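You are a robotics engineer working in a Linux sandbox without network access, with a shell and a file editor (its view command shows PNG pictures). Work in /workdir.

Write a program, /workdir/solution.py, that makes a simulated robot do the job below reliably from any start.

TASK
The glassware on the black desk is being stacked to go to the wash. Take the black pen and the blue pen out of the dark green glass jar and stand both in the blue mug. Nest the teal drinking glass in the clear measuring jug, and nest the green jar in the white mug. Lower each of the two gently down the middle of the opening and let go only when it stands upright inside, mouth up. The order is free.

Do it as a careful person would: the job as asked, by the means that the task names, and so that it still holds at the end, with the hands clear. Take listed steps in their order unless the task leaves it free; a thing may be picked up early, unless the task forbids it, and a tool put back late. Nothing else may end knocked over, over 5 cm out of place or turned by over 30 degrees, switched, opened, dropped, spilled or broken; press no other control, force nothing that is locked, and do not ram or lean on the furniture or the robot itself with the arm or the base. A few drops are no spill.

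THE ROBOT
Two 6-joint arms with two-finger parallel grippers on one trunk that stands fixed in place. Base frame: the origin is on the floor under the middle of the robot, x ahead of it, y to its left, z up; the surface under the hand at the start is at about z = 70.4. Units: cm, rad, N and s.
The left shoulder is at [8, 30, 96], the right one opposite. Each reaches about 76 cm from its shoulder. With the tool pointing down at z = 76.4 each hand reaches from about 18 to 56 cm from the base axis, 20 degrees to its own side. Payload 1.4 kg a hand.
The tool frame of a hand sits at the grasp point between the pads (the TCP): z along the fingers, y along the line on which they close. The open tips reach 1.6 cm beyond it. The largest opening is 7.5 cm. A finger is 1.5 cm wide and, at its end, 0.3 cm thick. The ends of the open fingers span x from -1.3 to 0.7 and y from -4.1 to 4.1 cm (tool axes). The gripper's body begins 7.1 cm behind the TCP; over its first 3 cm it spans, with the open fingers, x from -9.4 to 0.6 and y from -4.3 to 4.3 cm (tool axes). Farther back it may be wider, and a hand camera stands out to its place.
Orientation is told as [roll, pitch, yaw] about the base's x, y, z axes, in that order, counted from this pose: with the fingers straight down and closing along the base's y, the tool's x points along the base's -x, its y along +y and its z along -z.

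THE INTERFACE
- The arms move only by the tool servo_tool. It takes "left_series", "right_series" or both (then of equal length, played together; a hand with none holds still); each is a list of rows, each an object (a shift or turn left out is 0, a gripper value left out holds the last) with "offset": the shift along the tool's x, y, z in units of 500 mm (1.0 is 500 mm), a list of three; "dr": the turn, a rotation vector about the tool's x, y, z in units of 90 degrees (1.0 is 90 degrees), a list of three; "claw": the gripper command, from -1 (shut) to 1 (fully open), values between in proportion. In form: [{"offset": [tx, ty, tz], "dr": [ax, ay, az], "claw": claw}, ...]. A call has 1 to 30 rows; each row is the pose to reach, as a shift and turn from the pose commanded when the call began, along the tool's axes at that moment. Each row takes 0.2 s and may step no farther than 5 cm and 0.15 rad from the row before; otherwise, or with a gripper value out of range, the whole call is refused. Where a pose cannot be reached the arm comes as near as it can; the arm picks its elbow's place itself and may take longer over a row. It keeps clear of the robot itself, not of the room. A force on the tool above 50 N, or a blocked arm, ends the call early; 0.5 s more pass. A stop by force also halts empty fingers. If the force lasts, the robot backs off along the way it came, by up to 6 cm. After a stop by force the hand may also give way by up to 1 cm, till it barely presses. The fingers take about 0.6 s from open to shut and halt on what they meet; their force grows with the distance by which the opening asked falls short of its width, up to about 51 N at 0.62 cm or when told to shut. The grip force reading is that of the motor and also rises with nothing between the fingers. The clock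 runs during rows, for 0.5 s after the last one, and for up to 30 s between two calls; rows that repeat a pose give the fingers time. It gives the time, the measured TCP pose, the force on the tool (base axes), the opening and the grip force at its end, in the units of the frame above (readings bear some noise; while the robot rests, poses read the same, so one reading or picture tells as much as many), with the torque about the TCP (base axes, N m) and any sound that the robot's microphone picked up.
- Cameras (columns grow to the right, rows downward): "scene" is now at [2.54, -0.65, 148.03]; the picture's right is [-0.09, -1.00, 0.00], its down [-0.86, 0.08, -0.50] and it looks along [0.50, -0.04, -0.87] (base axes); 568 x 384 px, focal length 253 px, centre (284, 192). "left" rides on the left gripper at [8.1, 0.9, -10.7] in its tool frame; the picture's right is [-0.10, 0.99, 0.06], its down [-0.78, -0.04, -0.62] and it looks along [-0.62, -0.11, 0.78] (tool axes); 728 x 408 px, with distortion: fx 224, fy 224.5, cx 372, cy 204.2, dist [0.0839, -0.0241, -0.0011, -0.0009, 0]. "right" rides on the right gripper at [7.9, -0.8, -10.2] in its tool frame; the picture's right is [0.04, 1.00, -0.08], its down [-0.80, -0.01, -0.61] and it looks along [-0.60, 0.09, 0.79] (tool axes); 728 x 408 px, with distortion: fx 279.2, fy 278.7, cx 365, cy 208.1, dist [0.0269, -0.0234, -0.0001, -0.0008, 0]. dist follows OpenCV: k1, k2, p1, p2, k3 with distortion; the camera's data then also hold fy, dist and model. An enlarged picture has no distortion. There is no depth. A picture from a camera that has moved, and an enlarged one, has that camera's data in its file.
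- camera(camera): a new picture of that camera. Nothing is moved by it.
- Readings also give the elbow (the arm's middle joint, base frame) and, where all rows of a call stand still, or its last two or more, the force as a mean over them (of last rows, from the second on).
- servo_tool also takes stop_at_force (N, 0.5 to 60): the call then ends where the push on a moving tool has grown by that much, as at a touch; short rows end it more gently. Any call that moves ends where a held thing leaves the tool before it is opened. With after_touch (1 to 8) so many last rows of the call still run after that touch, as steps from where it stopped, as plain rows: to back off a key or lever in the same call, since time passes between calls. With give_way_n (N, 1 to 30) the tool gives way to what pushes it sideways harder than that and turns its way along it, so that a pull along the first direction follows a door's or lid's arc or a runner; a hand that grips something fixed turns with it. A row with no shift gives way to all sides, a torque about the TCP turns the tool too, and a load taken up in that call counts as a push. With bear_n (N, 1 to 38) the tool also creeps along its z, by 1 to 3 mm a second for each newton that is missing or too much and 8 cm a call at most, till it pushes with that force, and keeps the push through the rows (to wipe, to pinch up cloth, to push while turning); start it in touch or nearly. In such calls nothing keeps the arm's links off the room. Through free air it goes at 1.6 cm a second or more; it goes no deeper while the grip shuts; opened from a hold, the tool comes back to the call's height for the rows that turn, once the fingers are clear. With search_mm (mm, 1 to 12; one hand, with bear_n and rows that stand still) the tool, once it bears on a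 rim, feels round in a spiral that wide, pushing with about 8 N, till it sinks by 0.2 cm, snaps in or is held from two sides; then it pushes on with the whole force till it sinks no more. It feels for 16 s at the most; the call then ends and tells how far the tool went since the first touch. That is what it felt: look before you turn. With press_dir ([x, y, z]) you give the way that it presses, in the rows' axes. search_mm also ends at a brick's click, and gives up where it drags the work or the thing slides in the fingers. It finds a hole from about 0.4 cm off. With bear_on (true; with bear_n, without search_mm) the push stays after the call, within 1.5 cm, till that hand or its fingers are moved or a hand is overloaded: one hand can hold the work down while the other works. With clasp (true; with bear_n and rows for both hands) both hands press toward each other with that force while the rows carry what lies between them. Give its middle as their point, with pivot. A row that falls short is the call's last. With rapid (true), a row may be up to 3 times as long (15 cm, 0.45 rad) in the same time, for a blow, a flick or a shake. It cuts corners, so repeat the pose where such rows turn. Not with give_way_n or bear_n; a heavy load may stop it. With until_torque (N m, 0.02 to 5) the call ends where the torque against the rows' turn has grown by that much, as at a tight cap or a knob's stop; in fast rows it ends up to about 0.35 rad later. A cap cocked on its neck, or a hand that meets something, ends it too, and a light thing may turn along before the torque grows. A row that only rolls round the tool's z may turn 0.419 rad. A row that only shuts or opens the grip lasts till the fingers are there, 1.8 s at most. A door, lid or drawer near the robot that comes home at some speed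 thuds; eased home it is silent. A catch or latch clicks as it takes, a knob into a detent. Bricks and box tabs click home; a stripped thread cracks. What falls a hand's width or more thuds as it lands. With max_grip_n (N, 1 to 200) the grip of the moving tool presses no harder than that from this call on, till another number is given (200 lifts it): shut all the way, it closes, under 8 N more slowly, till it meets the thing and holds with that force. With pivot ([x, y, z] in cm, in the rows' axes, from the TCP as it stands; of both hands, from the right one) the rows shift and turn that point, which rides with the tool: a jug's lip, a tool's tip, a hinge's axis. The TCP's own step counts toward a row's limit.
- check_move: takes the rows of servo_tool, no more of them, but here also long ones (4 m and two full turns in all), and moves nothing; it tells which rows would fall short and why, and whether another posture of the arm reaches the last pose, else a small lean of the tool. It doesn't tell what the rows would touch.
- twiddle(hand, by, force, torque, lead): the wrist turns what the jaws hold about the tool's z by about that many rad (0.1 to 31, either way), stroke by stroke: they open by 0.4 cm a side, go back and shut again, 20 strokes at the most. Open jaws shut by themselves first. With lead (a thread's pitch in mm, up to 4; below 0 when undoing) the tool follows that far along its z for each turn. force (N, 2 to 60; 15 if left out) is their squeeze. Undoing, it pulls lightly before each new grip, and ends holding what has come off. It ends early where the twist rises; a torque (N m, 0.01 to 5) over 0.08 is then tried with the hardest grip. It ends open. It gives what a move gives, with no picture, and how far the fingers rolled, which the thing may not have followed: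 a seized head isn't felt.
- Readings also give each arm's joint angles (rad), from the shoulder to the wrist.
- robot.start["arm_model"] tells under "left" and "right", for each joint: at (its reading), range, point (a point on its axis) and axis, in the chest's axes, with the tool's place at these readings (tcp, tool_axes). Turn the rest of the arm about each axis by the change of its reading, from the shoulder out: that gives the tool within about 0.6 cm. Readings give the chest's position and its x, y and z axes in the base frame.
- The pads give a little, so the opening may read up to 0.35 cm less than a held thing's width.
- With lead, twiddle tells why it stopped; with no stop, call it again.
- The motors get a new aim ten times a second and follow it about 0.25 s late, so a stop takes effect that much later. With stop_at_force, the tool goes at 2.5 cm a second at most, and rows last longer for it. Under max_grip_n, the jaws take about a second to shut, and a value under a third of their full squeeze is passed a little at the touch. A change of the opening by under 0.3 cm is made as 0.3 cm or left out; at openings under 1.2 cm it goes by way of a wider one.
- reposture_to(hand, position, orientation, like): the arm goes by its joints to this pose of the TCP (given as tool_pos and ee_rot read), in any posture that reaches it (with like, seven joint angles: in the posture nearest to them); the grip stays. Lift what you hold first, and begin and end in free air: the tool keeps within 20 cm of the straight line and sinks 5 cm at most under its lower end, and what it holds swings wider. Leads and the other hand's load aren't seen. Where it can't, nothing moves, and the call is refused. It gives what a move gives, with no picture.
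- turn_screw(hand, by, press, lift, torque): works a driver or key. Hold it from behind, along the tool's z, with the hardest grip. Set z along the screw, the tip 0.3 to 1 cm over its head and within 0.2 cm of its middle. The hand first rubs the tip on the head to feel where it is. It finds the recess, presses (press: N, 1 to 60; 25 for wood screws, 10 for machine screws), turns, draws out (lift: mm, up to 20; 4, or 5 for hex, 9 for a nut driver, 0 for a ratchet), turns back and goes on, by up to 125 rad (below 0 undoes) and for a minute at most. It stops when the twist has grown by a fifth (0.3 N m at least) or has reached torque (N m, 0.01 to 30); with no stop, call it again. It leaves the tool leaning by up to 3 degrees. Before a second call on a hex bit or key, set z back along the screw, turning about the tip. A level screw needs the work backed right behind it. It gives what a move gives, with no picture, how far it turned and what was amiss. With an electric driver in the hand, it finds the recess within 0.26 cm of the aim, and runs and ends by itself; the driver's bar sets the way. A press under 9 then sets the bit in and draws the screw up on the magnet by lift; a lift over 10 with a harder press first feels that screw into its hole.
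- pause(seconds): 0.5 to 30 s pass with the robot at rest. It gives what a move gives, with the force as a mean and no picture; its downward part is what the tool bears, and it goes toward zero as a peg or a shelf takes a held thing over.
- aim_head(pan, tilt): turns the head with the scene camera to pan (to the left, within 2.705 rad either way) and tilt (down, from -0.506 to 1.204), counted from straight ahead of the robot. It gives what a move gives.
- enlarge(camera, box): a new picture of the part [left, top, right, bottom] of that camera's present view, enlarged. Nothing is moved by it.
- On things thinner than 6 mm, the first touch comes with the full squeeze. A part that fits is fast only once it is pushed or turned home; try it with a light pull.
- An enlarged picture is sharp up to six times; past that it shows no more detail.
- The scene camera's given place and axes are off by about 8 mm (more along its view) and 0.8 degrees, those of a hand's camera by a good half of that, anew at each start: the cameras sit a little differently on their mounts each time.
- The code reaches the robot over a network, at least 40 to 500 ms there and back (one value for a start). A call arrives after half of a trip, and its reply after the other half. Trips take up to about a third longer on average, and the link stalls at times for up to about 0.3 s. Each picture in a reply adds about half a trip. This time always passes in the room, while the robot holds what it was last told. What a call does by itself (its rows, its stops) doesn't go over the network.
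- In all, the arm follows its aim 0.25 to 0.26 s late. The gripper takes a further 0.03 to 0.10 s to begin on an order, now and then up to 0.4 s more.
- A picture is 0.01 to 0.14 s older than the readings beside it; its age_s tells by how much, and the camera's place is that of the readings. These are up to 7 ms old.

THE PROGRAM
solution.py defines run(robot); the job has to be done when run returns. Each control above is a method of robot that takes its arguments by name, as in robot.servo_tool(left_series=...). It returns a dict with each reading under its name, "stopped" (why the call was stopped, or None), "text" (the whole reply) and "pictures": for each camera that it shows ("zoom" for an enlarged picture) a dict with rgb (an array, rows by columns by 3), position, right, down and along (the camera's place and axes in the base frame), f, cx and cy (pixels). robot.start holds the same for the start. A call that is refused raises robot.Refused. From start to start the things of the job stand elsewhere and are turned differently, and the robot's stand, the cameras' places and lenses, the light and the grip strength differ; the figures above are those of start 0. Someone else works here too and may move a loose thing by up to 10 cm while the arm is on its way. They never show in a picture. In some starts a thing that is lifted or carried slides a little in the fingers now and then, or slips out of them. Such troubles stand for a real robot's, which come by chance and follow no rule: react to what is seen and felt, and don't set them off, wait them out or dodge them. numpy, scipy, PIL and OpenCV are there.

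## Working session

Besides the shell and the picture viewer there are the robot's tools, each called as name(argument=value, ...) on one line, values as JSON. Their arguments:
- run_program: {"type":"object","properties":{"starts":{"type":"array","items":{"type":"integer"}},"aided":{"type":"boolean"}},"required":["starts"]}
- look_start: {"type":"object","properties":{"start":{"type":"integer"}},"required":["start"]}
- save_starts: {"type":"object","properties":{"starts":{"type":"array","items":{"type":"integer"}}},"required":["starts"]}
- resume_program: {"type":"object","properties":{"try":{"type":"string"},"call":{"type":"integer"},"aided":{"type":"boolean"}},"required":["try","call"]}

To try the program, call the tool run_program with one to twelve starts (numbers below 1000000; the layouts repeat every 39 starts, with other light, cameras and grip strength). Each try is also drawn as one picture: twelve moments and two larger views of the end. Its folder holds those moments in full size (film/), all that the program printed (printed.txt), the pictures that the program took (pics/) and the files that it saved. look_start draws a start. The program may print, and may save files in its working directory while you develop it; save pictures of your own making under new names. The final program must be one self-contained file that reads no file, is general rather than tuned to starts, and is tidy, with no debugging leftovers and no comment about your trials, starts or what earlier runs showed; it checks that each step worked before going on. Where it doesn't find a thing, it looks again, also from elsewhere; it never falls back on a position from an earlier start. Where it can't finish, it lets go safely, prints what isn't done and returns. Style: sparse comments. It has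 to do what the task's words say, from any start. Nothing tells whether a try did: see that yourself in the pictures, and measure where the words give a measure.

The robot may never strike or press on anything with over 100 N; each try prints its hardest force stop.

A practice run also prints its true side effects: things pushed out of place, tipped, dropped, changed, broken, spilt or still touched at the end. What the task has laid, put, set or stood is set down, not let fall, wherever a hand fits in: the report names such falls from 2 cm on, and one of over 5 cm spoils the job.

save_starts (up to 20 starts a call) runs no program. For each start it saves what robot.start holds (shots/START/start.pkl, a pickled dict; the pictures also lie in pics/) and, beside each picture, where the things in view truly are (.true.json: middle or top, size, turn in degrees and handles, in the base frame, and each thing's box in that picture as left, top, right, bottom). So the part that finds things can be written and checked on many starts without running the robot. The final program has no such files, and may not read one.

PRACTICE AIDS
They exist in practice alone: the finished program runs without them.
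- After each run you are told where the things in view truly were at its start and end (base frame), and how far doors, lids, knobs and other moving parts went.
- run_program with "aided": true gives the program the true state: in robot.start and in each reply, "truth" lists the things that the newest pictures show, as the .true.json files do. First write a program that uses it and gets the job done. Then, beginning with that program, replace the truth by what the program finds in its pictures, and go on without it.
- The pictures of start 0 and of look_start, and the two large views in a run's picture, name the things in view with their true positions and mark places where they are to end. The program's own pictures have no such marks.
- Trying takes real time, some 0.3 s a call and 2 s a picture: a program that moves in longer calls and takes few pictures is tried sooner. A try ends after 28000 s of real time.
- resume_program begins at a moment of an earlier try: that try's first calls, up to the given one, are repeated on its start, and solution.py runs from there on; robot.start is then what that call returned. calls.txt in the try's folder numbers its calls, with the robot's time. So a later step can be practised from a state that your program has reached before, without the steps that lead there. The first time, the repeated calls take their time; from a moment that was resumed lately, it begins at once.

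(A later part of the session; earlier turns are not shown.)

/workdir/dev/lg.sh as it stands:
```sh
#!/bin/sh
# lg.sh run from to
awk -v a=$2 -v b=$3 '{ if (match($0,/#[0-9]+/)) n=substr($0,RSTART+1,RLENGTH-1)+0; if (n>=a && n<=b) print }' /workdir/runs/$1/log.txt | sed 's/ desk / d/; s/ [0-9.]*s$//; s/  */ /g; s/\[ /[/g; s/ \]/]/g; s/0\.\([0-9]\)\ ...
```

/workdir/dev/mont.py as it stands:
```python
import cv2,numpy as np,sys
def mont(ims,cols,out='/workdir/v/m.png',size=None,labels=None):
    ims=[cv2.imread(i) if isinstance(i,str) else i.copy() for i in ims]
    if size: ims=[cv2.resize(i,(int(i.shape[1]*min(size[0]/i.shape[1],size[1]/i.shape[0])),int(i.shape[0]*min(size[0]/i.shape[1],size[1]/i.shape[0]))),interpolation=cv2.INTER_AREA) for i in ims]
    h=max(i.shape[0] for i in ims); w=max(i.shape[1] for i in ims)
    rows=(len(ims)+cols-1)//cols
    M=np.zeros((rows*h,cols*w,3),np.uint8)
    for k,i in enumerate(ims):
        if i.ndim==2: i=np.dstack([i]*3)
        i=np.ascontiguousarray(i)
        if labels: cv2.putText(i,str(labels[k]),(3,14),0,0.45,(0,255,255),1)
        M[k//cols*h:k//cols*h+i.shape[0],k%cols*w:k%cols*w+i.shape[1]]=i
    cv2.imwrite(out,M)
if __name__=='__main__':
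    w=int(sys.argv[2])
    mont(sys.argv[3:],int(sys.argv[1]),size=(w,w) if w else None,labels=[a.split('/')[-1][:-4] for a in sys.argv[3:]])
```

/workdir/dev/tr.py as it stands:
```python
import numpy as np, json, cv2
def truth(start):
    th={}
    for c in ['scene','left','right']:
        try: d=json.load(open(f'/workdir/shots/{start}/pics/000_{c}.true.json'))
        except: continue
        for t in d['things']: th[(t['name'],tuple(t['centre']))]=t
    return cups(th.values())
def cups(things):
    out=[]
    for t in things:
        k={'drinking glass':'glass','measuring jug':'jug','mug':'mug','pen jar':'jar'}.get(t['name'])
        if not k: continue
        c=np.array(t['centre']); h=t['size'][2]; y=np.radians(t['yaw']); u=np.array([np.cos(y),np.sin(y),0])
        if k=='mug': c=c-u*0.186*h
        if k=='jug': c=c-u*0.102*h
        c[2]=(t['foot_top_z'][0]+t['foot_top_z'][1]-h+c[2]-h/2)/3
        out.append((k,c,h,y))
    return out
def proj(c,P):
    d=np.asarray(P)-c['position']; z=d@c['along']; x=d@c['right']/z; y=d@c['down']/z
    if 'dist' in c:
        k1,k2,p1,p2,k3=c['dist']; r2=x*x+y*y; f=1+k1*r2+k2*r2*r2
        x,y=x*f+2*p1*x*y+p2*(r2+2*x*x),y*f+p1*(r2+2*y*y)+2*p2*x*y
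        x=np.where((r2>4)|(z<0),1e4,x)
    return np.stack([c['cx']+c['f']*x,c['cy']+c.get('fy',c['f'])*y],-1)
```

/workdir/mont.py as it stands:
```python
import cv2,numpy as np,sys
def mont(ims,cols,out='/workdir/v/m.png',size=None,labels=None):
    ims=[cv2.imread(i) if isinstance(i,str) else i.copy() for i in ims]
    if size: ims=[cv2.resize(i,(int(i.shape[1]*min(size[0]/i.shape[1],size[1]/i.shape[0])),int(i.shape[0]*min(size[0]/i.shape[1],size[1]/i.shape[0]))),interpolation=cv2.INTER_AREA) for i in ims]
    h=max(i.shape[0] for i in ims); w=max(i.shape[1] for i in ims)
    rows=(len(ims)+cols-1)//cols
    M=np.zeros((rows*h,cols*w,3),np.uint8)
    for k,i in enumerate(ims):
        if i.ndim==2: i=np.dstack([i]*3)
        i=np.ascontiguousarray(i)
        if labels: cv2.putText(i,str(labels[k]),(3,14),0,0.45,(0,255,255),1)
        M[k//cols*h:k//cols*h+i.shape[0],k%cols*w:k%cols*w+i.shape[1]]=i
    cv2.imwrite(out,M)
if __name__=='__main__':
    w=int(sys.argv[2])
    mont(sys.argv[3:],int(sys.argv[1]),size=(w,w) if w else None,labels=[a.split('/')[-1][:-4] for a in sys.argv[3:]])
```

run_program(starts=[16,21,1,8,30,36,19,11], aided=true)

```text
start 16: the program ran to its end; ended at 453 s after 421 calls; force stops 0; side effects: none; picture: runs/016_start16/film.png
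truly, at the start (base frame, cm): pen middle [45.2, 67.2, 86.7], turned 1.0 degrees; mug middle [46.5, 54.1, 83.0], turned 36.0 degrees; pen middle [43.3, 70.6, 86.7], turned -36.0 degrees; drinking glass middle [65.1, 34.8, 85.5], turned -132.0 degrees; measuring jug middle [54.8, 25.9, 86.3], turned 147.0 degrees; pen jar middle [43.9, 68.7, 84.3], turned 21.0 degrees; mug middle [31.4, 50.8, 83.0], turned 139.0 degrees; synthesizer high b key middle [23.0, 63.2, 89.2], turned to -0.0 degrees (shut 0.0, open 4.0); synthesizer high a key middle [21.1, 64.8, 89.2], turned to -0.0 degrees (shut 0.0, open 4.0); synthesizer high g key middle [19.2, 66.5, 89.2], turned to -0.0 degrees (shut 0.0, open 4.0); synthesizer high f key middle [17.3, 68.1, 89.2], turned to -0.0 degrees (shut 0.0, open 4.0); synthesizer high a sharp key middle [25.0, 67.5, 90.2], turned to -0.0 degrees (shut 0.0, open 4.0); synthesizer high e key middle [15.4, 69.8, 89.2], turned to -0.0 degrees (shut 0.0, open 4.0); synthesizer high g sharp key middle [23.1, 69.1, 90.2], turned to -0.0 degrees (shut 0.0, open 4.0); synthesizer high f sharp key middle [21.2, 70.7, 90.2], turned to -0.0 degrees (shut 0.0, open 4.0); synthesizer high d key middle [13.5, 71.4, 89.2], turned to -0.0 degrees (shut 0.0, open 4.0)
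truly, at the end (base frame, cm): pen middle [47.9, 53.2, 86.5], turned -61.0 degrees; mug middle [46.5, 54.1, 83.0], turned 36.0 degrees; pen middle [44.5, 51.8, 85.4], turned -50.0 degrees; drinking glass middle [56.4, 25.3, 85.9], turned -137.0 degrees; measuring jug middle [54.7, 26.4, 86.3], turned 144.0 degrees; pen jar middle [32.2, 49.6, 85.0], turned 20.0 degrees; mug middle [30.9, 50.8, 83.0], turned 139.0 degrees; synthesizer high b key middle [23.0, 63.2, 89.2], turned to -0.0 degrees (shut 0.0, open 4.0); synthesizer high a key middle [21.1, 64.8, 89.2], turned to -0.0 degrees (shut 0.0, open 4.0); synthesizer high g key middle [19.2, 66.5, 89.2], turned to -0.0 degrees (shut 0.0, open 4.0); synthesizer high a sharp key middle [25.0, 67.5, 90.2], turned to -0.0 degrees (shut 0.0, open 4.0); synthesizer high g sharp key middle [23.1, 69.1, 90.2], turned to -0.0 degrees (shut 0.0, open 4.0); synthesizer high f key middle [17.3, 68.1, 89.2], turned to -0.0 degrees (shut 0.0, open 4.0); synthesizer high f sharp key middle [21.2, 70.7, 90.2], turned to -0.0 degrees (shut 0.0, open 4.0); synthesizer high e key middle [15.4, 69.8, 89.2], turned to -0.0 degrees (shut 0.0, open 4.0); synthesizer high d key middle [13.5, 71.4, 89.2], turned to -0.0 degrees (shut 0.0, open 4.0)
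truly, parts that move: synthesizer high b key turns from 0 (shut) to 4 (open) degrees: -0 at the start, -0 to -0 on the way, -0 at the end; synthesizer high a key turns from 0 (shut) to 4 (open) degrees: -0 at the start, -0 to -0 on the way, -0 at the end; synthesizer high g key turns from 0 (shut) to 4 (open) degrees: -0 at the start, -0 to -0 on the way, -0 at the end; synthesizer high f key turns from 0 (shut) to 4 (open) degrees: -0 at the start, -0 to -0 on the way, -0 at the end; synthesizer high a sharp key turns from 0 (shut) to 4 (open) degrees: -0 at the start, -0 to -0 on the way, -0 at the end; synthesizer high e key turns from 0 (shut) to 4 (open) degrees: -0 at the start, -0 to -0 on the way, -0 at the end; synthesizer high g sharp key turns from 0 (shut) to 4 (open) degrees: -0 at the start, -0 to -0 on the way, -0 at the end; synthesizer high f sharp key turns from 0 (shut) to 4 (open) degrees: -0 at the start, -0 to -0 on the way, -0 at the end
>> #291 lost sight of the green jar in the hand
>> #361 lost sight of the green jar
>> #381 lost sight of the green jar
>> #401 lost sight of the green jar
>> #421 lost sight of the green jar

start 21: the program ran to its end; ended at 583 s after 460 calls; force stops 0; side effects: pen jar is still touched; picture: runs/016_start21/film.png
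truly, at the start (base frame, cm): pen middle [63.5, -60.3, 85.2], turned -136.0 degrees; mug middle [65.7, -39.3, 81.7], turned 28.0 degrees; pen middle [66.2, -61.0, 85.2], turned -85.0 degrees; drinking glass middle [22.7, -68.8, 84.1], turned 50.0 degrees; measuring jug middle [37.2, -55.4, 84.9], turned -45.0 degrees; pen jar middle [65.4, -60.4, 82.9], turned -166.0 degrees; mug middle [42.8, -38.1, 81.7], turned -150.0 degrees; computer mouse middle [5.4, -77.8, 79.0], turned -130.0 degrees; note block middle [24.0, -84.6, 81.1], turned 104.0 degrees; coiled data cable middle [55.3, -60.5, 77.3]; book middle [-19.4, -72.8, 73.6], turned -44.0 degrees; book middle [-19.6, -72.0, 70.3], turned -47.0 degrees
truly, at the end (base frame, cm): pen middle [65.7, -38.0, 85.0], turned -111.0 degrees; mug middle [65.7, -39.3, 81.7], turned 28.0 degrees; drinking glass middle [36.9, -54.7, 84.6], turned 73.0 degrees; measuring jug middle [37.2, -55.4, 84.9], turned -45.0 degrees; pen jar middle [45.1, -37.1, 85.1], turned -156.0 degrees; mug middle [43.6, -38.0, 81.7], turned -156.0 degrees; synthesizer high b key middle [70.2, -24.0, 87.9], turned to -0.0 degrees (shut 0.0, open 4.0); synthesizer high a key middle [72.0, -22.3, 87.9], turned to -0.0 degrees (shut 0.0, open 4.0); synthesizer high a sharp key middle [74.2, -26.4, 88.9], turned to -0.0 degrees (shut 0.0, open 4.0); coiled data cable middle [55.3, -60.5, 77.3]; synthesizer high g key middle [73.7, -20.6, 87.9], turned to -0.0 degrees (shut 0.0, open 4.0); synthesizer high g sharp key middle [76.0, -24.6, 88.9], turned to -0.0 degrees (shut 0.0, open 4.0); synthesizer high f key middle [75.5, -18.8, 87.9], turned to -0.0 degrees (shut 0.0, open 4.0); synthesizer high f sharp key middle [77.8, -22.9, 88.9],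 turned to -0.0 degrees (shut 0.0, open 4.0); studio rack phantom switch middle [72.7, -17.5, 74.9], turned to -0.0 degrees (shut 0.0, open 50.0); synthesizer volume knob middle [80.9, -30.5, 93.0], turned to 0.0 degrees (shut 0.0, open 270.0)
truly, parts that move: monitor power button slides from 0 (shut) to 3 (open) mm: -0 at the start, -0 to -0 on the way, -0 at the end; synthesizer high a sharp key turns from 0 (shut) to 4 (open) degrees: -0 at the start, -0 to -0 on the way, -0 at the end; synthesizer high b key turns from 0 (shut) to 4 (open) degrees: -0 at the start, -0 to -0 on the way, -0 at the end; synthesizer volume knob turns from 0 (shut) to 270 (open) degrees: 0 at the start, 0 to 0 on the way, 0 at the end; synthesizer tempo knob turns from 0 (shut) to 270 (open) degrees: 0 at the start, 0 to 0 on the way, 0 at the end; synthesizer high a key turns from 0 (shut) to 4 (open) degrees: -0 at the start, -0 to -0 on the way, -0 at the end; synthesizer high g sharp key turns from 0 (shut) to 4 (open) degrees: -0 at the start, -0 to -0 on the way, -0 at the end; synthesizer high g key turns from 0 (shut) to 4 (open) degrees: -0 at the start, -0 to -0 on the way, -0 at the end
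!! #250 stopped stopped in row 7 (right hand): the held thing left the tool; the commanded pose is now the measured one
>> #250 stopped in row 7 (right hand): the held thing left the tool; the commanded pose is now the measured one
>> #320 lost sight of the green jar in the hand
>> #378 lost sight of the green jar in the hand
>> #414 lost sight of the green jar in the hand
>> #460 lost sight of the green jar in the hand

start 1: the program ran to its end; ended at 288 s after 210 calls; force stops 0; side effects: none; picture: runs/016_start1/film.png
truly, at the start (base frame, cm): pen middle [73.8, 36.7, 84.5], turned 161.0 degrees; mug middle [50.9, 24.3, 81.0], turned -2.0 degrees; pen middle [75.1, 39.3, 84.6], turned -164.0 degrees; drinking glass middle [51.3, -2.2, 83.0], turned -79.0 degrees; measuring jug middle [38.3, 8.4, 83.8], turned -92.0 degrees; pen jar middle [74.5, 37.9, 82.3], turned 173.0 degrees; mug middle [49.4, 36.0, 81.0], turned 161.0 degrees; computer mouse middle [35.7, -30.7, 78.1], turned -34.0 degrees; note block middle [53.0, -23.5, 79.9], turned -114.0 degrees; synthesizer high b key middle [48.9, 51.8, 86.8], turned to -0.0 degrees (shut 0.0, open 4.0); synthesizer high a key middle [49.1, 54.2, 86.8], turned to -0.0 degrees (shut 0.0, open 4.0); laptop middle [53.1, -51.0, 80.9], turned -124.0 degrees; synthesizer high a sharp key middle [53.4, 52.7, 87.8], turned to -0.0 degrees (shut 0.0, open 4.0); laptop riser middle [53.1, -51.0, 78.2], turned -124.0 degrees; synthesizer high g key middle [49.3, 56.6, 86.8], turned to -0.0 degrees (shut 0.0, open 4.0); synthesizer high g sharp key middle [53.6, 55.1, 87.8], turned to -0.0 degrees (shut 0.0, open 4.0)
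truly, at the end (base frame, cm): pen middle [47.7, 24.3, 83.4], turned 117.0 degrees; mug middle [50.9, 24.3, 81.0], turned -2.0 degrees; pen middle [75.0, 38.0, 84.2], turned -178.0 degrees; drinking glass middle [38.8, 10.0, 83.4], turned -62.0 degrees; measuring jug middle [38.3, 8.4, 83.8], turned -92.0 degrees; pen jar middle [74.4, 37.8, 82.3], turned 173.0 degrees; mug middle [49.4, 36.0, 81.0], turned 161.0 degrees; synthesizer power switch middle [65.1, 50.8, 95.8], turned to -0.0 degrees (shut 0.0, open 50.0); synthesizer tempo knob middle [66.6, 54.5, 96.2], turned to 0.0 degrees (shut 0.0, open 270.0); synthesizer volume knob middle [61.1, 54.0, 91.8], turned to 0.0 degrees (shut 0.0, open 270.0); synthesizer high a sharp key middle [53.4, 52.7, 87.8], turned to -0.0 degrees (shut 0.0, open 4.0); synthesizer high b key middle [48.9, 51.8, 86.8], turned to -0.0 degrees (shut 0.0, open 4.0); computer mouse middle [35.7, -30.7, 78.1], turned -34.0 degrees; synthesizer high g sharp key middle [53.6, 55.1, 87.8], turned to -0.0 degrees (shut 0.0, open 4.0); coiled data cable middle [59.5, 13.2, 76.4]; synthesizer spread knob middle [66.9, 59.3, 96.2], turned to 270.0 degrees (shut 0.0, open 270.0)
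truly, parts that move: synthesizer high b key turns from 0 (shut) to 4 (open) degrees: -0 at the start, -0 to -0 on the way, -0 at the end; synthesizer high a key turns from 0 (shut) to 4 (open) degrees: -0 at the start, -0 to -0 on the way, -0 at the end; synthesizer high a sharp key turns from 0 (shut) to 4 (open) degrees: -0 at the start, -0 to -0 on the way, -0 at the end; synthesizer high g key turns from 0 (shut) to 4 (open) degrees: -0 at the start, -0 to -0 on the way, -0 at the end; synthesizer high g sharp key turns from 0 (shut) to 4 (open) degrees: -0 at the start, -0 to -0 on the way, -0 at the end; laptop enter button slides from 0 (shut) to 3 (open) mm: -0 at the start, -0 to -0 on the way, -0 at the end; synthesizer high f key turns from 0 (shut) to 4 (open) degrees: -0 at the start, -0 to -0 on the way, -0 at the end; synthesizer high e key turns from 0 (shut) to 4 (open) degrees: -0 at the start, -0 to -0 on the way, -0 at the end
>> #178 the blue pen is out of reach
>> #186 the blue pen is out of reach
>> #194 the blue pen is out of reach
>> #202 the blue pen is out of reach
>> #210 the blue pen is out of reach

start 8: the program ran to its end; ended at 552 s after 500 calls; force stops 0; side effects: none; picture: runs/016_start8/film.png
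truly, at the start (base frame, cm): pen middle [68.6, 1.1, 86.2], turned 120.0 degrees; mug middle [54.6, 15.0, 82.5], turned -22.0 degrees; pen middle [72.0, 1.3, 86.2], turned 106.0 degrees; drinking glass middle [49.6, -28.1, 84.9], turned -65.0 degrees; measuring jug middle [47.2, -2.8, 85.7], turned -3.0 degrees; pen jar middle [70.3, 1.9, 83.8], turned 4.0 degrees; mug middle [38.6, 20.3, 82.5], turned -93.0 degrees; synthesizer high b key middle [47.0, 33.6, 88.4], turned to -0.0 degrees (shut 0.0, open 4.0); synthesizer high a key middle [46.8, 36.0, 88.4], turned to -0.0 degrees (shut 0.0, open 4.0); synthesizer high e key middle [46.2, 43.5, 88.4], turned to -0.0 degrees (shut 0.0, open 4.0); synthesizer high a sharp key middle [51.4, 35.2, 89.4], turned to -0.0 degrees (shut 0.0, open 4.0); synthesizer high d key middle [46.0, 45.9, 88.4], turned to -0.0 degrees (shut 0.0, open 4.0); computer mouse middle [49.1, -48.3, 79.4], turned -85.0 degrees; synthesizer high c key middle [45.8, 48.4, 88.4], turned to -0.0 degrees (shut 0.0, open 4.0); studio rack gain knob middle [43.5, 45.9, 76.1], turned to 0.0 degrees (shut 0.0, open 270.0); note pad middle [61.7, -29.5, 78.3], turned -116.0 degrees
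truly, at the end (base frame, cm): pen middle [55.8, 15.8, 86.0], turned 135.0 degrees; mug middle [54.6, 15.0, 82.5], turned -22.0 degrees; pen middle [51.5, 16.1, 85.0], turned 111.0 degrees; drinking glass middle [46.3, -2.4, 85.4], turned -27.0 degrees; measuring jug middle [47.2, -2.8, 85.7], turned -3.0 degrees; pen jar middle [42.7, 21.0, 84.5], turned 4.0 degrees; mug middle [42.0, 19.2, 82.5], turned -111.0 degrees; synthesizer high b key middle [47.0, 33.6, 88.4], turned to -0.0 degrees (shut 0.0, open 4.0); synthesizer high a key middle [46.8, 36.0, 88.4], turned to -0.0 degrees (shut 0.0, open 4.0); synthesizer high g key middle [46.6, 38.5, 88.4], turned to -0.0 degrees (shut 0.0, open 4.0); synthesizer high f key middle [46.4, 41.0, 88.4], turned to -0.0 degrees (shut 0.0, open 4.0); synthesizer high e key middle [46.2, 43.5, 88.4], turned to -0.0 degrees (shut 0.0, open 4.0); synthesizer high d key middle [46.0, 45.9, 88.4], turned to -0.0 degrees (shut 0.0, open 4.0); synthesizer high a sharp key middle [51.4, 35.2, 89.4], turned to -0.0 degrees (shut 0.0, open 4.0); synthesizer high g sharp key middle [51.2, 37.6, 89.4], turned to -0.0 degrees (shut 0.0, open 4.0); synthesizer high f sharp key middle [51.0, 40.1, 89.4], turned to -0.0 degrees (shut 0.0, open 4.0)
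truly, parts that move: synthesizer high b key turns from 0 (shut) to 4 (open) degrees: -0 at the start, -0 to -0 on the way, -0 at the end; synthesizer high a key turns from 0 (shut) to 4 (open) degrees: -0 at the start, -0 to -0 on the way, -0 at the end; synthesizer high e key turns from 0 (shut) to 4 (open) degrees: -0 at the start, -0 to -0 on the way, -0 at the end; synthesizer high a sharp key turns from 0 (shut) to 4 (open) degrees: -0 at the start, -0 to -0 on the way, -0 at the end; synthesizer high d key turns from 0 (shut) to 4 (open) degrees: -0 at the start, -0 to -0 on the way, -0 at the end; synthesizer high c key turns from 0 (shut) to 4 (open) degrees: -0 at the start, -0 to -0 on the way, -0 at the end; studio rack gain knob turns from 0 (shut) to 270 (open) degrees: 0 at the start, 0 to 0 on the way, 0 at the end; synthesizer mid b key turns from 0 (shut) to 4 (open) degrees: -0 at the start, -0 to -0 on the way, -0 at the end
>> #304 lost sight of the green jar in the hand
>> #340 lost sight of the green jar in the hand
>> #389 lost sight of the green jar in the hand
>> #442 lost sight of the green jar in the hand

start 30: the program ran to its end; ended at 75 s after 63 calls; force stops 0; side effects: none; picture: runs/016_start30/film.png
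truly, at the start (base frame, cm): pen middle [62.1, 50.7, 88.0], turned -170.0 degrees; mug middle [47.1, 38.0, 84.2], turned -13.0 degrees; pen middle [58.5, 50.3, 88.0], turned -153.0 degrees; drinking glass middle [63.8, -4.4, 86.7], turned 159.0 degrees; measuring jug middle [55.1, 8.7, 87.6], turned 53.0 degrees; pen jar middle [60.1, 51.9, 85.5], turned -138.0 degrees; mug middle [34.0, 27.7, 84.2], turned 3.0 degrees; synthesizer high e key middle [19.4, 56.6, 90.3], turned to -0.0 degrees (shut 0.0, open 4.0); synthesizer high d key middle [17.8, 58.5, 90.3], turned to -0.0 degrees (shut 0.0, open 4.0); synthesizer high f key middle [21.0, 54.6, 90.3], turned to -0.0 degrees (shut 0.0, open 4.0); synthesizer high c key middle [16.2, 60.5, 90.3], turned to -0.0 degrees (shut 0.0, open 4.0); synthesizer high g key middle [22.6, 52.6, 90.3], turned to -0.0 degrees (shut 0.0, open 4.0); synthesizer high d sharp key middle [22.1, 60.5, 91.3], turned to -0.0 degrees (shut 0.0, open 4.0); synthesizer mid b key middle [14.6, 62.4, 90.3], turned to -0.0 degrees (shut 0.0, open 4.0); synthesizer high c sharp key middle [20.5, 62.4, 91.3], turned to -0.0 degrees (shut 0.0, open 4.0); synthesizer high f sharp key middle [25.4, 56.5, 91.3], turned to -0.0 degrees (shut 0.0, open 4.0)
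truly, at the end (base frame, cm): pen middle [62.1, 50.7, 88.0], turned -170.0 degrees; mug middle [47.1, 38.0, 84.2], turned -13.0 degrees; pen middle [58.5, 50.3, 88.0], turned -153.0 degrees; drinking glass middle [63.8, -4.4, 86.7], turned 159.0 degrees; measuring jug middle [55.1, 8.7, 87.6], turned 53.0 degrees; pen jar middle [60.1, 51.9, 85.5], turned -138.0 degrees; mug middle [34.0, 27.7, 84.2], turned 3.0 degrees; synthesizer high b key middle [25.9, 48.7, 90.3], turned to -0.0 degrees (shut 0.0, open 4.0); synthesizer high a key middle [24.3, 50.7, 90.3], turned to -0.0 degrees (shut 0.0, open 4.0); synthesizer high a sharp key middle [28.6, 52.6, 91.3], turned to -0.0 degrees (shut 0.0, open 4.0); synthesizer high g key middle [22.6, 52.6, 90.3], turned to -0.0 degrees (shut 0.0, open 4.0); synthesizer high g sharp key middle [27.0, 54.6, 91.3], turned to -0.0 degrees (shut 0.0, open 4.0); synthesizer high f key middle [21.0, 54.6, 90.3], turned to -0.0 degrees (shut 0.0, open 4.0); synthesizer high f sharp key middle [25.4, 56.5, 91.3], turned to -0.0 degrees (shut 0.0, open 4.0); synthesizer volume knob middle [33.4, 59.1, 95.5], turned to 0.0 degrees (shut 0.0, open 270.0); synthesizer high e key middle [19.4, 56.6, 90.3], turned to -0.0 degrees (shut 0.0, open 4.0)
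truly, parts that move: synthesizer high e key turns from 0 (shut) to 4 (open) degrees: -0 at the start, -0 to -0 on the way, -0 at the end; synthesizer high d key turns from 0 (shut) to 4 (open) degrees: -0 at the start, -0 to -0 on the way, -0 at the end; synthesizer high f key turns from 0 (shut) to 4 (open) degrees: -0 at the start, -0 to -0 on the way, -0 at the end; synthesizer high c key turns from 0 (shut) to 4 (open) degrees: -0 at the start, -0 to -0 on the way, -0 at the end; synthesizer high g key turns from 0 (shut) to 4 (open) degrees: -0 at the start, -0 to -0 on the way, -0 at the end; synthesizer high d sharp key turns from 0 (shut) to 4 (open) degrees: -0 at the start, -0 to -0 on the way, -0 at the end; synthesizer mid b key turns from 0 (shut) to 4 (open) degrees: -0 at the start, -0 to -0 on the way, -0 at the end; synthesizer high c sharp key turns from 0 (shut) to 4 (open) degrees: -0 at the start, -0 to -0 on the way, -0 at the end
>> #39 the teal glass is out of reach
>> #45 the teal glass is out of reach
>> #51 the teal glass is out of reach
>> #57 the teal glass is out of reach
>> #63 the teal glass is out of reach

start 36: the program ran to its end; ended at 386 s after 218 calls; force stops 0; side effects: none; picture: runs/016_start36/film.png
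truly, at the start (base frame, cm): pen middle [73.4, 0.4, 88.4], turned -55.0 degrees; mug middle [52.6, 10.9, 84.5], turned 54.0 degrees; pen middle [70.2, 2.9, 88.4], turned -64.0 degrees; drinking glass middle [37.4, -38.0, 86.7], turned 144.0 degrees; measuring jug middle [40.3, -15.4, 87.6], turned -74.0 degrees; pen jar middle [72.4, 2.0, 85.8], turned 75.0 degrees; mug middle [36.5, 7.3, 84.5], turned 155.0 degrees; synthesizer high b key middle [44.4, 28.7, 90.4], turned to -0.0 degrees (shut 0.0, open 4.0); synthesizer high a key middle [44.5, 31.2, 90.4], turned to -0.0 degrees (shut 0.0, open 4.0); synthesizer high g key middle [44.7, 33.7, 90.4], turned to -0.0 degrees (shut 0.0, open 4.0); studio rack phantom switch middle [41.8, 35.3, 77.2], turned to -0.0 degrees (shut 0.0, open 50.0); synthesizer high d key middle [45.1, 41.3, 90.4], turned to -0.0 degrees (shut 0.0, open 4.0); synthesizer high a sharp key middle [49.0, 29.6, 91.4], turned to -0.0 degrees (shut 0.0, open 4.0); synthesizer high g sharp key middle [49.2, 32.2, 91.4], turned to -0.0 degrees (shut 0.0, open 4.0); synthesizer high f sharp key middle [49.3, 34.7, 91.4], turned to -0.0 degrees (shut 0.0, open 4.0); studio rack gain knob middle [42.6, 41.6, 77.8], turned to 0.0 degrees (shut 0.0, open 270.0)
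truly, at the end (base frame, cm): pen middle [73.4, 0.4, 88.4], turned -55.0 degrees; mug middle [52.6, 10.9, 84.5], turned 54.0 degrees; pen middle [52.2, 10.7, 87.1], turned -48.0 degrees; drinking glass middle [40.2, -13.8, 87.2], turned -170.0 degrees; measuring jug middle [40.3, -15.4, 87.6], turned -74.0 degrees; pen jar middle [72.4, 2.0, 85.8], turned 75.0 degrees; mug middle [36.5, 7.3, 84.5], turned 155.0 degrees; synthesizer volume knob middle [56.9, 31.1, 95.6], turned to 0.0 degrees (shut 0.0, open 270.0); synthesizer high a sharp key middle [49.0, 29.6, 91.4], turned to -0.0 degrees (shut 0.0, open 4.0); synthesizer tempo knob middle [62.6, 31.6, 100.1], turned to 0.0 degrees (shut 0.0, open 270.0); synthesizer high b key middle [44.4, 28.7, 90.4], turned to -0.0 degrees (shut 0.0, open 4.0); coiled data cable middle [58.8, -9.2, 79.6]; synthesizer high g sharp key middle [49.2, 32.2, 91.4], turned to -0.0 degrees (shut 0.0, open 4.0); synthesizer high a key middle [44.5, 31.2, 90.4], turned to -0.0 degrees (shut 0.0, open 4.0); orange patch cable source plug middle [65.6, 31.1, 118.1], turned -94.0 degrees; computer mouse middle [35.9, -50.6, 81.3], turned -32.0 degrees
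truly, parts that move: synthesizer high b key turns from 0 (shut) to 4 (open) degrees: -0 at the start, -0 to -0 on the way, -0 at the end; synthesizer high a key turns from 0 (shut) to 4 (open) degrees: -0 at the start, -0 to -0 on the way, -0 at the end; synthesizer high g key turns from 0 (shut) to 4 (open) degrees: -0 at the start, -0 to -0 on the way, -0 at the end; studio rack phantom switch turns from 0 (shut) to 50 (open) degrees: -0 at the start, -0 to -0 on the way, -0 at the end; synthesizer high d key turns from 0 (shut) to 4 (open) degrees: -0 at the start, -0 to -0 on the way, -0 at the end; synthesizer high a sharp key turns from 0 (shut) to 4 (open) degrees: -0 at the start, -0 to -0 on the way, -0 at the end; synthesizer high g sharp key turns from 0 (shut) to 4 (open) degrees: -0 at the start, -0 to -0 on the way, -0 at the end; synthesizer high f sharp key turns from 0 (shut) to 4 (open) degrees: -0 at the start, -0 to -0 on the way, -0 at the end
>> #186 the black pen is out of reach
>> #194 the black pen is out of reach
>> #202 the black pen is out of reach
>> #210 the black pen is out of reach
>> #218 the black pen is out of reach

start 19: the program ran to its end; ended at 529 s after 311 calls; force stops 0; side effects: none; picture: runs/016_start19/film.png
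truly, at the start (base frame, cm): pen middle [68.4, 7.4, 76.2], turned -22.0 degrees; mug middle [55.3, 0.8, 72.9], turned 123.0 degrees; pen middle [67.8, 10.4, 76.3], turned 52.0 degrees; drinking glass middle [39.3, -32.6, 74.5], turned -58.0 degrees; measuring jug middle [42.7, -15.7, 75.2], turned 88.0 degrees; pen jar middle [67.6, 8.5, 74.1], turned -23.0 degrees; mug middle [38.5, 9.8, 72.9], turned 91.0 degrees; synthesizer mid e key middle [48.1, 45.2, 78.1], turned to -0.0 degrees (shut 0.0, open 4.0); synthesizer mid f key middle [48.0, 43.0, 78.1], turned to -0.0 degrees (shut 0.0, open 4.0); synthesizer mid d key middle [48.2, 47.4, 78.1], turned to -0.0 degrees (shut 0.0, open 4.0); synthesizer mid g key middle [48.0, 40.8, 78.1], turned to -0.0 degrees (shut 0.0, open 4.0); synthesizer mid c key middle [48.2, 49.6, 78.1], turned to -0.0 degrees (shut 0.0, open 4.0); synthesizer mid a key middle [47.9, 38.6, 78.1], turned to -0.0 degrees (shut 0.0, open 4.0); synthesizer low b key middle [48.3, 51.8, 78.1], turned to -0.0 degrees (shut 0.0, open 4.0); synthesizer mid b key middle [47.8, 36.4, 78.1], turned to -0.0 degrees (shut 0.0, open 4.0); synthesizer low a key middle [48.4, 54.0, 78.1], turned to -0.0 degrees (shut 0.0, open 4.0)
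truly, at the end (base frame, cm): pen middle [57.5, -1.1, 75.2], turned -69.0 degrees; mug middle [55.3, 0.8, 72.9], turned 123.0 degrees; pen middle [55.1, -1.3, 75.2], turned 31.0 degrees; drinking glass middle [42.7, -16.8, 74.8], turned -33.0 degrees; measuring jug middle [42.7, -15.7, 75.2], turned 88.0 degrees; pen jar middle [38.7, 8.0, 74.8], turned -26.0 degrees; mug middle [38.6, 9.7, 72.9], turned 91.0 degrees; synthesizer high g key middle [47.5, 25.4, 78.1], turned to -0.0 degrees (shut 0.0, open 4.0); synthesizer high a key middle [47.4, 23.2, 78.1], turned to -0.0 degrees (shut 0.0, open 4.0); synthesizer high f key middle [47.5, 27.6, 78.1], turned to -0.0 degrees (shut 0.0, open 4.0); synthesizer high b key middle [47.3, 21.1, 78.1], turned to -0.0 degrees (shut 0.0, open 4.0); synthesizer high e key middle [47.6, 29.8, 78.1], turned to -0.0 degrees (shut 0.0, open 4.0); synthesizer high d key middle [47.7, 32.0, 78.1], turned to -0.0 degrees (shut 0.0, open 4.0); synthesizer high c key middle [47.7, 34.2, 78.1], turned to -0.0 degrees (shut 0.0, open 4.0); synthesizer mid b key middle [47.8, 36.4, 78.1], turned to -0.0 degrees (shut 0.0, open 4.0); synthesizer high g sharp key middle [51.4, 24.2, 78.9], turned to -0.0 degrees (shut 0.0, open 4.0)
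truly, parts that move: synthesizer mid e key turns from 0 (shut) to 4 (open) degrees: -0 at the start, -0 to -0 on the way, -0 at the end; synthesizer mid f key turns from 0 (shut) to 4 (open) degrees: -0 at the start, -0 to -0 on the way, -0 at the end; synthesizer mid d key turns from 0 (shut) to 4 (open) degrees: -0 at the start, -0 to -0 on the way, -0 at the end; synthesizer mid g key turns from 0 (shut) to 4 (open) degrees: -0 at the start, -0 to -0 on the way, -0 at the end; synthesizer mid c key turns from 0 (shut) to 4 (open) degrees: -0 at the start, -0 to -0 on the way, -0 at the end; synthesizer mid a key turns from 0 (shut) to 4 (open) degrees: -0 at the start, -0 to -0 on the way, -0 at the end; synthesizer low b key turns from 0 (shut) to 4 (open) degrees: -0 at the start, -0 to -0 on the way, -0 at the end; synthesizer mid b key turns from 0 (shut) to 4 (open) degrees: -0 at the start, -0 to -0 on the way, -0 at the end
>> #225 the green jar has been moved

start 11: the program ran to its end; ended at 251 s after 258 calls; force stops 0; side effects: none; picture: runs/016_start11/film.png
truly, at the start (base frame, cm): pen middle [63.1, 50.8, 87.0], turned 167.0 degrees; mug middle [52.5, 41.8, 83.3], turned 92.0 degrees; pen middle [65.1, 48.5, 87.0], turned -174.0 degrees; drinking glass middle [68.7, 5.2, 85.1], turned -38.0 degrees; measuring jug middle [59.3, 18.4, 85.9], turned -48.0 degrees; pen jar middle [63.7, 48.7, 84.6], turned -36.0 degrees; mug middle [39.9, 31.8, 83.3], turned -159.0 degrees; synthesizer high d key middle [23.5, 59.7, 89.5], turned to -0.0 degrees (shut 0.0, open 4.0); synthesizer high c key middle [21.8, 61.6, 89.5], turned to -0.0 degrees (shut 0.0, open 4.0); synthesizer high e key middle [25.2, 57.8, 89.5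], turned to -0.0 degrees (shut 0.0, open 4.0); synthesizer mid b key middle [20.1, 63.5, 89.5], turned to -0.0 degrees (shut 0.0, open 4.0); synthesizer high f key middle [27.0, 56.0, 89.5], turned to -0.0 degrees (shut 0.0, open 4.0); synthesizer mid a key middle [18.4, 65.4, 89.5], turned to -0.0 degrees (shut 0.0, open 4.0); synthesizer high g key middle [28.7, 54.1, 89.5], turned to -0.0 degrees (shut 0.0, open 4.0); synthesizer high c sharp key middle [26.1, 63.8, 90.5], turned to -0.0 degrees (shut 0.0, open 4.0); synthesizer high d sharp key middle [27.8, 61.9, 90.5], turned to -0.0 degrees (shut 0.0, open 4.0)
truly, at the end (base frame, cm): pen middle [63.1, 50.8, 87.0], turned 167.0 degrees; mug middle [52.5, 41.8, 83.3], turned 92.0 degrees; pen middle [65.1, 48.5, 87.0], turned -174.0 degrees; drinking glass middle [58.5, 19.3, 85.6], turned -72.0 degrees; measuring jug middle [58.5, 18.5, 85.9], turned -56.0 degrees; pen jar middle [63.7, 48.7, 84.6], turned -36.0 degrees; mug middle [39.9, 31.8, 83.3], turned -159.0 degrees; synthesizer high b key middle [32.1, 50.3, 89.5], turned to -0.0 degrees (shut 0.0, open 4.0); synthesizer high a key middle [30.4, 52.2, 89.5], turned to -0.0 degrees (shut 0.0, open 4.0); synthesizer high g key middle [28.7, 54.1, 89.5], turned to -0.0 degrees (shut 0.0, open 4.0); synthesizer high a sharp key middle [34.6, 54.4, 90.5], turned to -0.0 degrees (shut 0.0, open 4.0); synthesizer high f key middle [27.0, 56.0, 89.5], turned to -0.0 degrees (shut 0.0, open 4.0); synthesizer high g sharp key middle [32.9, 56.2, 90.5], turned to -0.0 degrees (shut 0.0, open 4.0); synthesizer high e key middle [25.2, 57.8, 89.5], turned to -0.0 degrees (shut 0.0, open 4.0); synthesizer high f sharp key middle [31.2, 58.1, 90.5], turned to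 -0.0 degrees (shut 0.0, open 4.0); synthesizer high d key middle [23.5, 59.7, 89.5], turned to -0.0 degrees (shut 0.0, open 4.0)
truly, parts that move: synthesizer high d key turns from 0 (shut) to 4 (open) degrees: -0 at the start, -0 to -0 on the way, -0 at the end; synthesizer high c key turns from 0 (shut) to 4 (open) degrees: -0 at the start, -0 to -0 on the way, -0 at the end; synthesizer high e key turns from 0 (shut) to 4 (open) degrees: -0 at the start, -0 to -0 on the way, -0 at the end; synthesizer mid b key turns from 0 (shut) to 4 (open) degrees: -0 at the start, -0 to -0 on the way, -0 at the end; synthesizer high f key turns from 0 (shut) to 4 (open) degrees: -0 at the start, -0 to -0 on the way, -0 at the end; synthesizer mid a key turns from 0 (shut) to 4 (open) degrees: -0 at the start, -0 to -0 on the way, -0 at the end; synthesizer high g key turns from 0 (shut) to 4 (open) degrees: -0 at the start, -0 to -0 on the way, -0 at the end; synthesizer high c sharp key turns from 0 (shut) to 4 (open) degrees: -0 at the start, -0 to -0 on the way, -0 at the end
>> #151 lost sight of the green jar
>> #177 lost sight of the green jar
>> #203 lost sight of the green jar
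>> #232 lost sight of the green jar
>> #258 lost sight of the green jar
```

```bash
cd /workdir/runs; python3 /workdir/dev/mont.py 3 600 016_start16/v/{289,290,291}.jpg 016_start21/v/{318,319,320}.jpg 016_start8/v/{302,303,304}.jpg $(ls 016_start11/v/[0-9]*.jpg | awk -F/ '$3+0>=125' | head -3)
```

```text
(no output)
```

View /workdir/v/m.png

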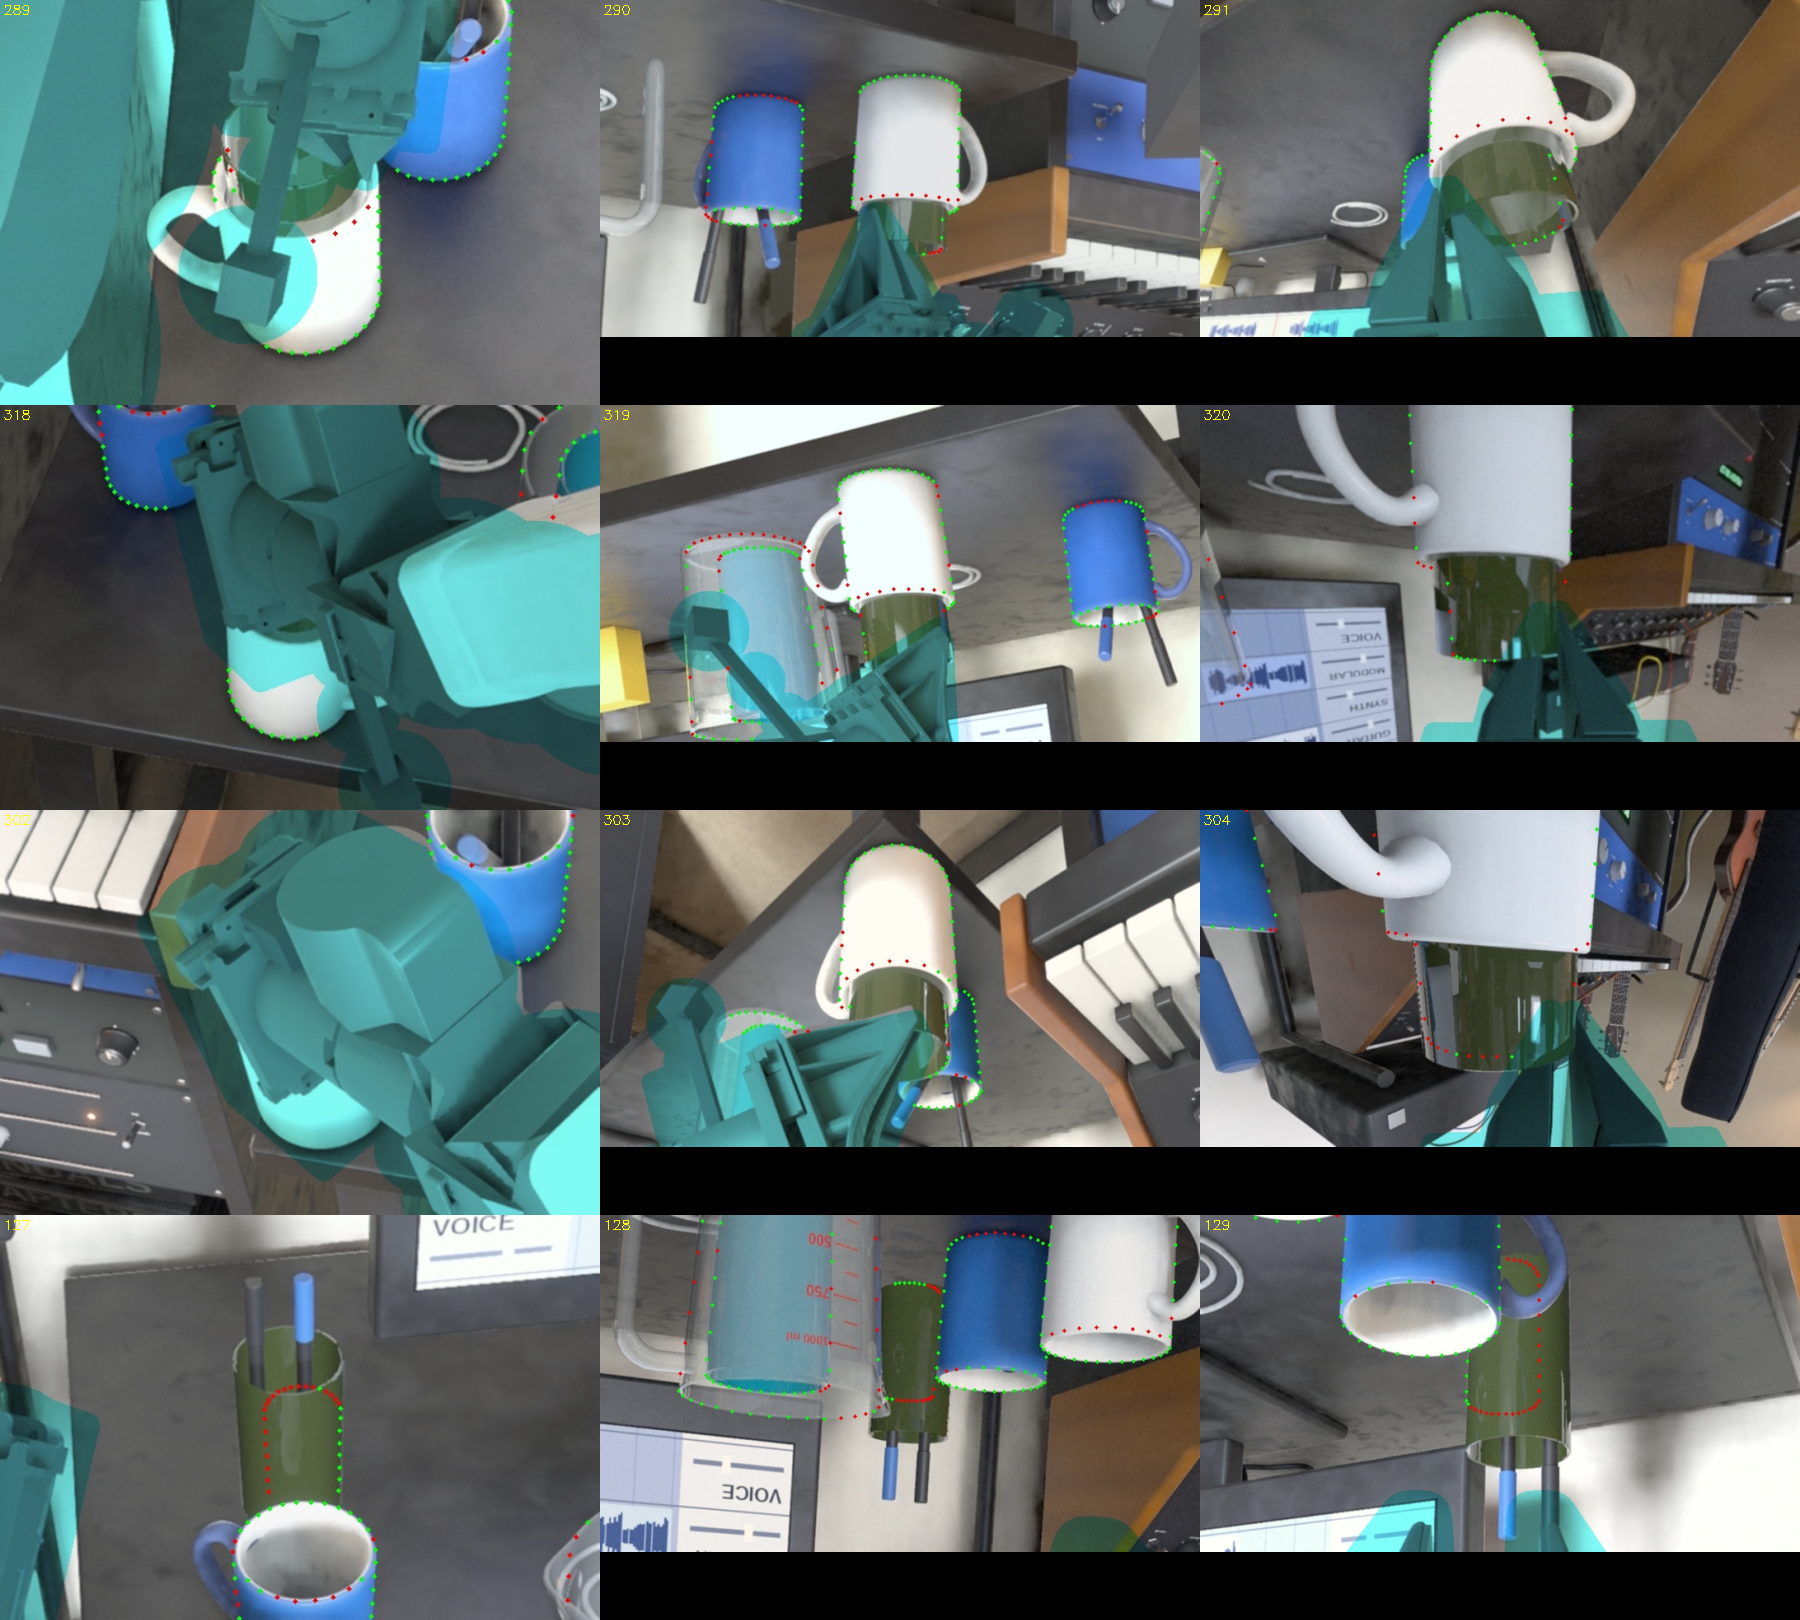

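```bash
cd /workdir/dev; grep -n "def named" -A16 cal.py | head -30; grep -n "def truth" -A22 tr.py | head -40;  sh lg.sh 016_start11 1 45 | grep -e cand -e adopt -e SYNTH | cut -c1-150| head -20; sh lg.sh 016_start30 1 40 | grep -e plan -e SYNTH;  sh lg.sh 016_start1 168 178 | grep -e plan -e 'pen #'; sh lg.sh 016_start36 176 186 | grep -e plan -e 'pen #'; grep -h -e END ../runs/016_start{1,36}/log.txt
```

```text
4:def named(s):
5-    T=tr.truth(s); jar=[t for t in T if t[0]=='jar'][0]; M=sorted([t for t in T if t[0]=='mug'],key=lambda t:np.linalg.norm(t[1]-jar[1]))
6-    return [(k,p,h) for k,p,h,y in T if k!='mug']+[('blue',)+M[0][1:3],('white',)+M[1][1:3]]
7-def setp(v,x): v.pos=v.pos0+x[:3]; v.R=rot(x[3:])@v.R0
8-def coarse(v,C,span):
9-    rng=np.random.default_rng(0); best=np.zeros(3)
10-    for sp,d in ((span,7),(span/3,4),(span/8,2.5)):
11-        W=best+rng.normal(0,sp,(1500,3)); W[0]=best; Rs=Rotation.from_rotvec(W).as_matrix()@v.R0; sc=0
12-        for k,f,h in C:
13-            Q,N,seen,part=outline(k,(v.pos-f)/h,5); D=(f+h*Q-v.pos)@Rs
14-            uv=v.c+v.f*D[...,:2]/np.maximum(D[...,2:],1e-3); n=unit((N@Rs)[...,:2])
15-            sc=sc+(step(v,k,part,uv-d*n,uv+d*n)*seen*(sample(v.hidden,uv,1)<.5)).sum(1)*(.5 if k=='jug' else 1)
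16-        best=W[sc.argmax()]
17-    return np.r_[0,0,0,best]
18-def align(v,C,zoom):
19-    x=coarse(v,C,0.015 if zoom else 0.06)
20-    for reach in(8,5,3,3):
2:def truth(start):
3-    th={}
4-    for c in ['scene','left','right']:
5-        try: d=json.load(open(f'/workdir/shots/{start}/pics/000_{c}.true.json'))
6-        except: continue
7-        for t in d['things']: th[(t['name'],tuple(t['centre']))]=t
8-    return cups(th.values())
9-def cups(things):
10-    out=[]
11-    for t in things:
12-        k={'drinking glass':'glass','measuring jug':'jug','mug':'mug','pen jar':'jar'}.get(t['name'])
13-        if not k: continue
14-        c=np.array(t['centre']); h=t['size'][2]; y=np.radians(t['yaw']); u=np.array([np.cos(y),np.sin(y),0])
15-        if k=='mug': c=c-u*0.186*h
16-        if k=='jug': c=c-u*0.102*h
17-        c[2]=(t['foot_top_z'][0]+t['foot_top_z'][1]-h+c[2]-h/2)/3
18-        out.append((k,c,h,y))
19-    return out
20-def proj(c,P):
21-    d=np.asarray(P)-c['position']; z=d@c['along']; x=d@c['right']/z; y=d@c['down']/z
22-    if 'dist' in c:
23-        k1,k2,p1,p2,k3=c['dist']; r2=x*x+y*y; f=1+k1*r2+k2*r2*r2
24-        x,y=x*f+2*p1*x*y+p2*(r2+2*x*x),y*f+p1*(r2+2*y*y)+2*p2*x*y
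 cand #6 glass [[70.8, 4.3, 14.7]]
 adopt glass True
 cand #6 blue [[54.3, 40.6, 10.4]]
 adopt blue True
 cand #6 jar [[68.9, 50.9, 10.5]]
 adopt jar False
 cand #6 white [[42.3, 32.6, 10.5], [65.8, -26.1, 6.5], [94.8, 55.5, 7.3]]
 adopt white True
 cand #6 jug [[60.2, 19.2, 15.7], [57.1, 18.2, 11.0], [92.5, 65.5, 11.2]]
 adopt jug True
 cand #13 jar [[69.3, 49.9, 10.5]]
 adopt jar False
 cand #16 jar []
 cand #18 jar [[68.5, 49.7, 10.4]]
 adopt jar False
 cand #21 jar []
 cand #23 jar []
 cand #25 jar []
 cand #27 jar []
 cand #30 jar [[60.6, 48.2, 11.6]]
SYNTH (array([26.01, 47.3 , 79.75]), np.float64(0.69)) 0.8s glass[63.81 -5.01 79.75 14.92] blue[45.5 37.68 79.75 9.79] jar[60.4 51.15 79.75 12.45] white[32.45 27.02 79.75 9.78] jug[54.23 6.6
 . #39 plan glass left 280.3 1.15 -1
 . #39 plan glass right 252.5 1.1 -1
 pen #172 blue pen 0.74 [72.31 37.95 77.05 77.68 39.42 91.35] lean 21 [(10.0, 14), (9.0, 11), (9.7, 12), (8.9, 12), (8.7, 10)]
 . #178 plan blue pen left 667.6 [0.24 1.48 1.9 0.26 0.61]
 . #178 plan blue pen right 38617.0 [0.12 1.48 1.9 0.26 0.47]
 pen #177 blue pen 0.64 [49.55 7.56 80.62 55.62 14. 93.98] lean 34 [(13.6, 20), (9.8, 12), (4.5, 8)]
 pen #180 black pen 0.47 [73.14 0.38 80.52 73.1 0.39 96.56] lean 0 [(7.3, 15), (0.8, 12), (0.0, 0), (9.0, 14), (10.7, 14)]
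 . #186 plan black pen left 274.4 [-0.12 1.4 1.1 0.13 2.18]
 . #186 plan black pen right 741.6 [-0.12 1.48 1.9 0.26 1.45]
END glass[38.66 10.34 76.55 13.72] blue[48.85 24.79 76.1   9.73] jar[74.14 38.37 76.1  12.3 ] white[50.98 35.95 76.1   9.72] jug[38.23 10.26 76.1  15.29] real 538s
END glass[ 40.16 -13.91  80.07  14.67] blue[51.68  9.25 79.58 10.15] jar[72.39  1.92 79.58 12.84] white[38.37  6.41 79.58 10.11] jug[ 39.82 -13.93  79.58  16.38] real 656s
```

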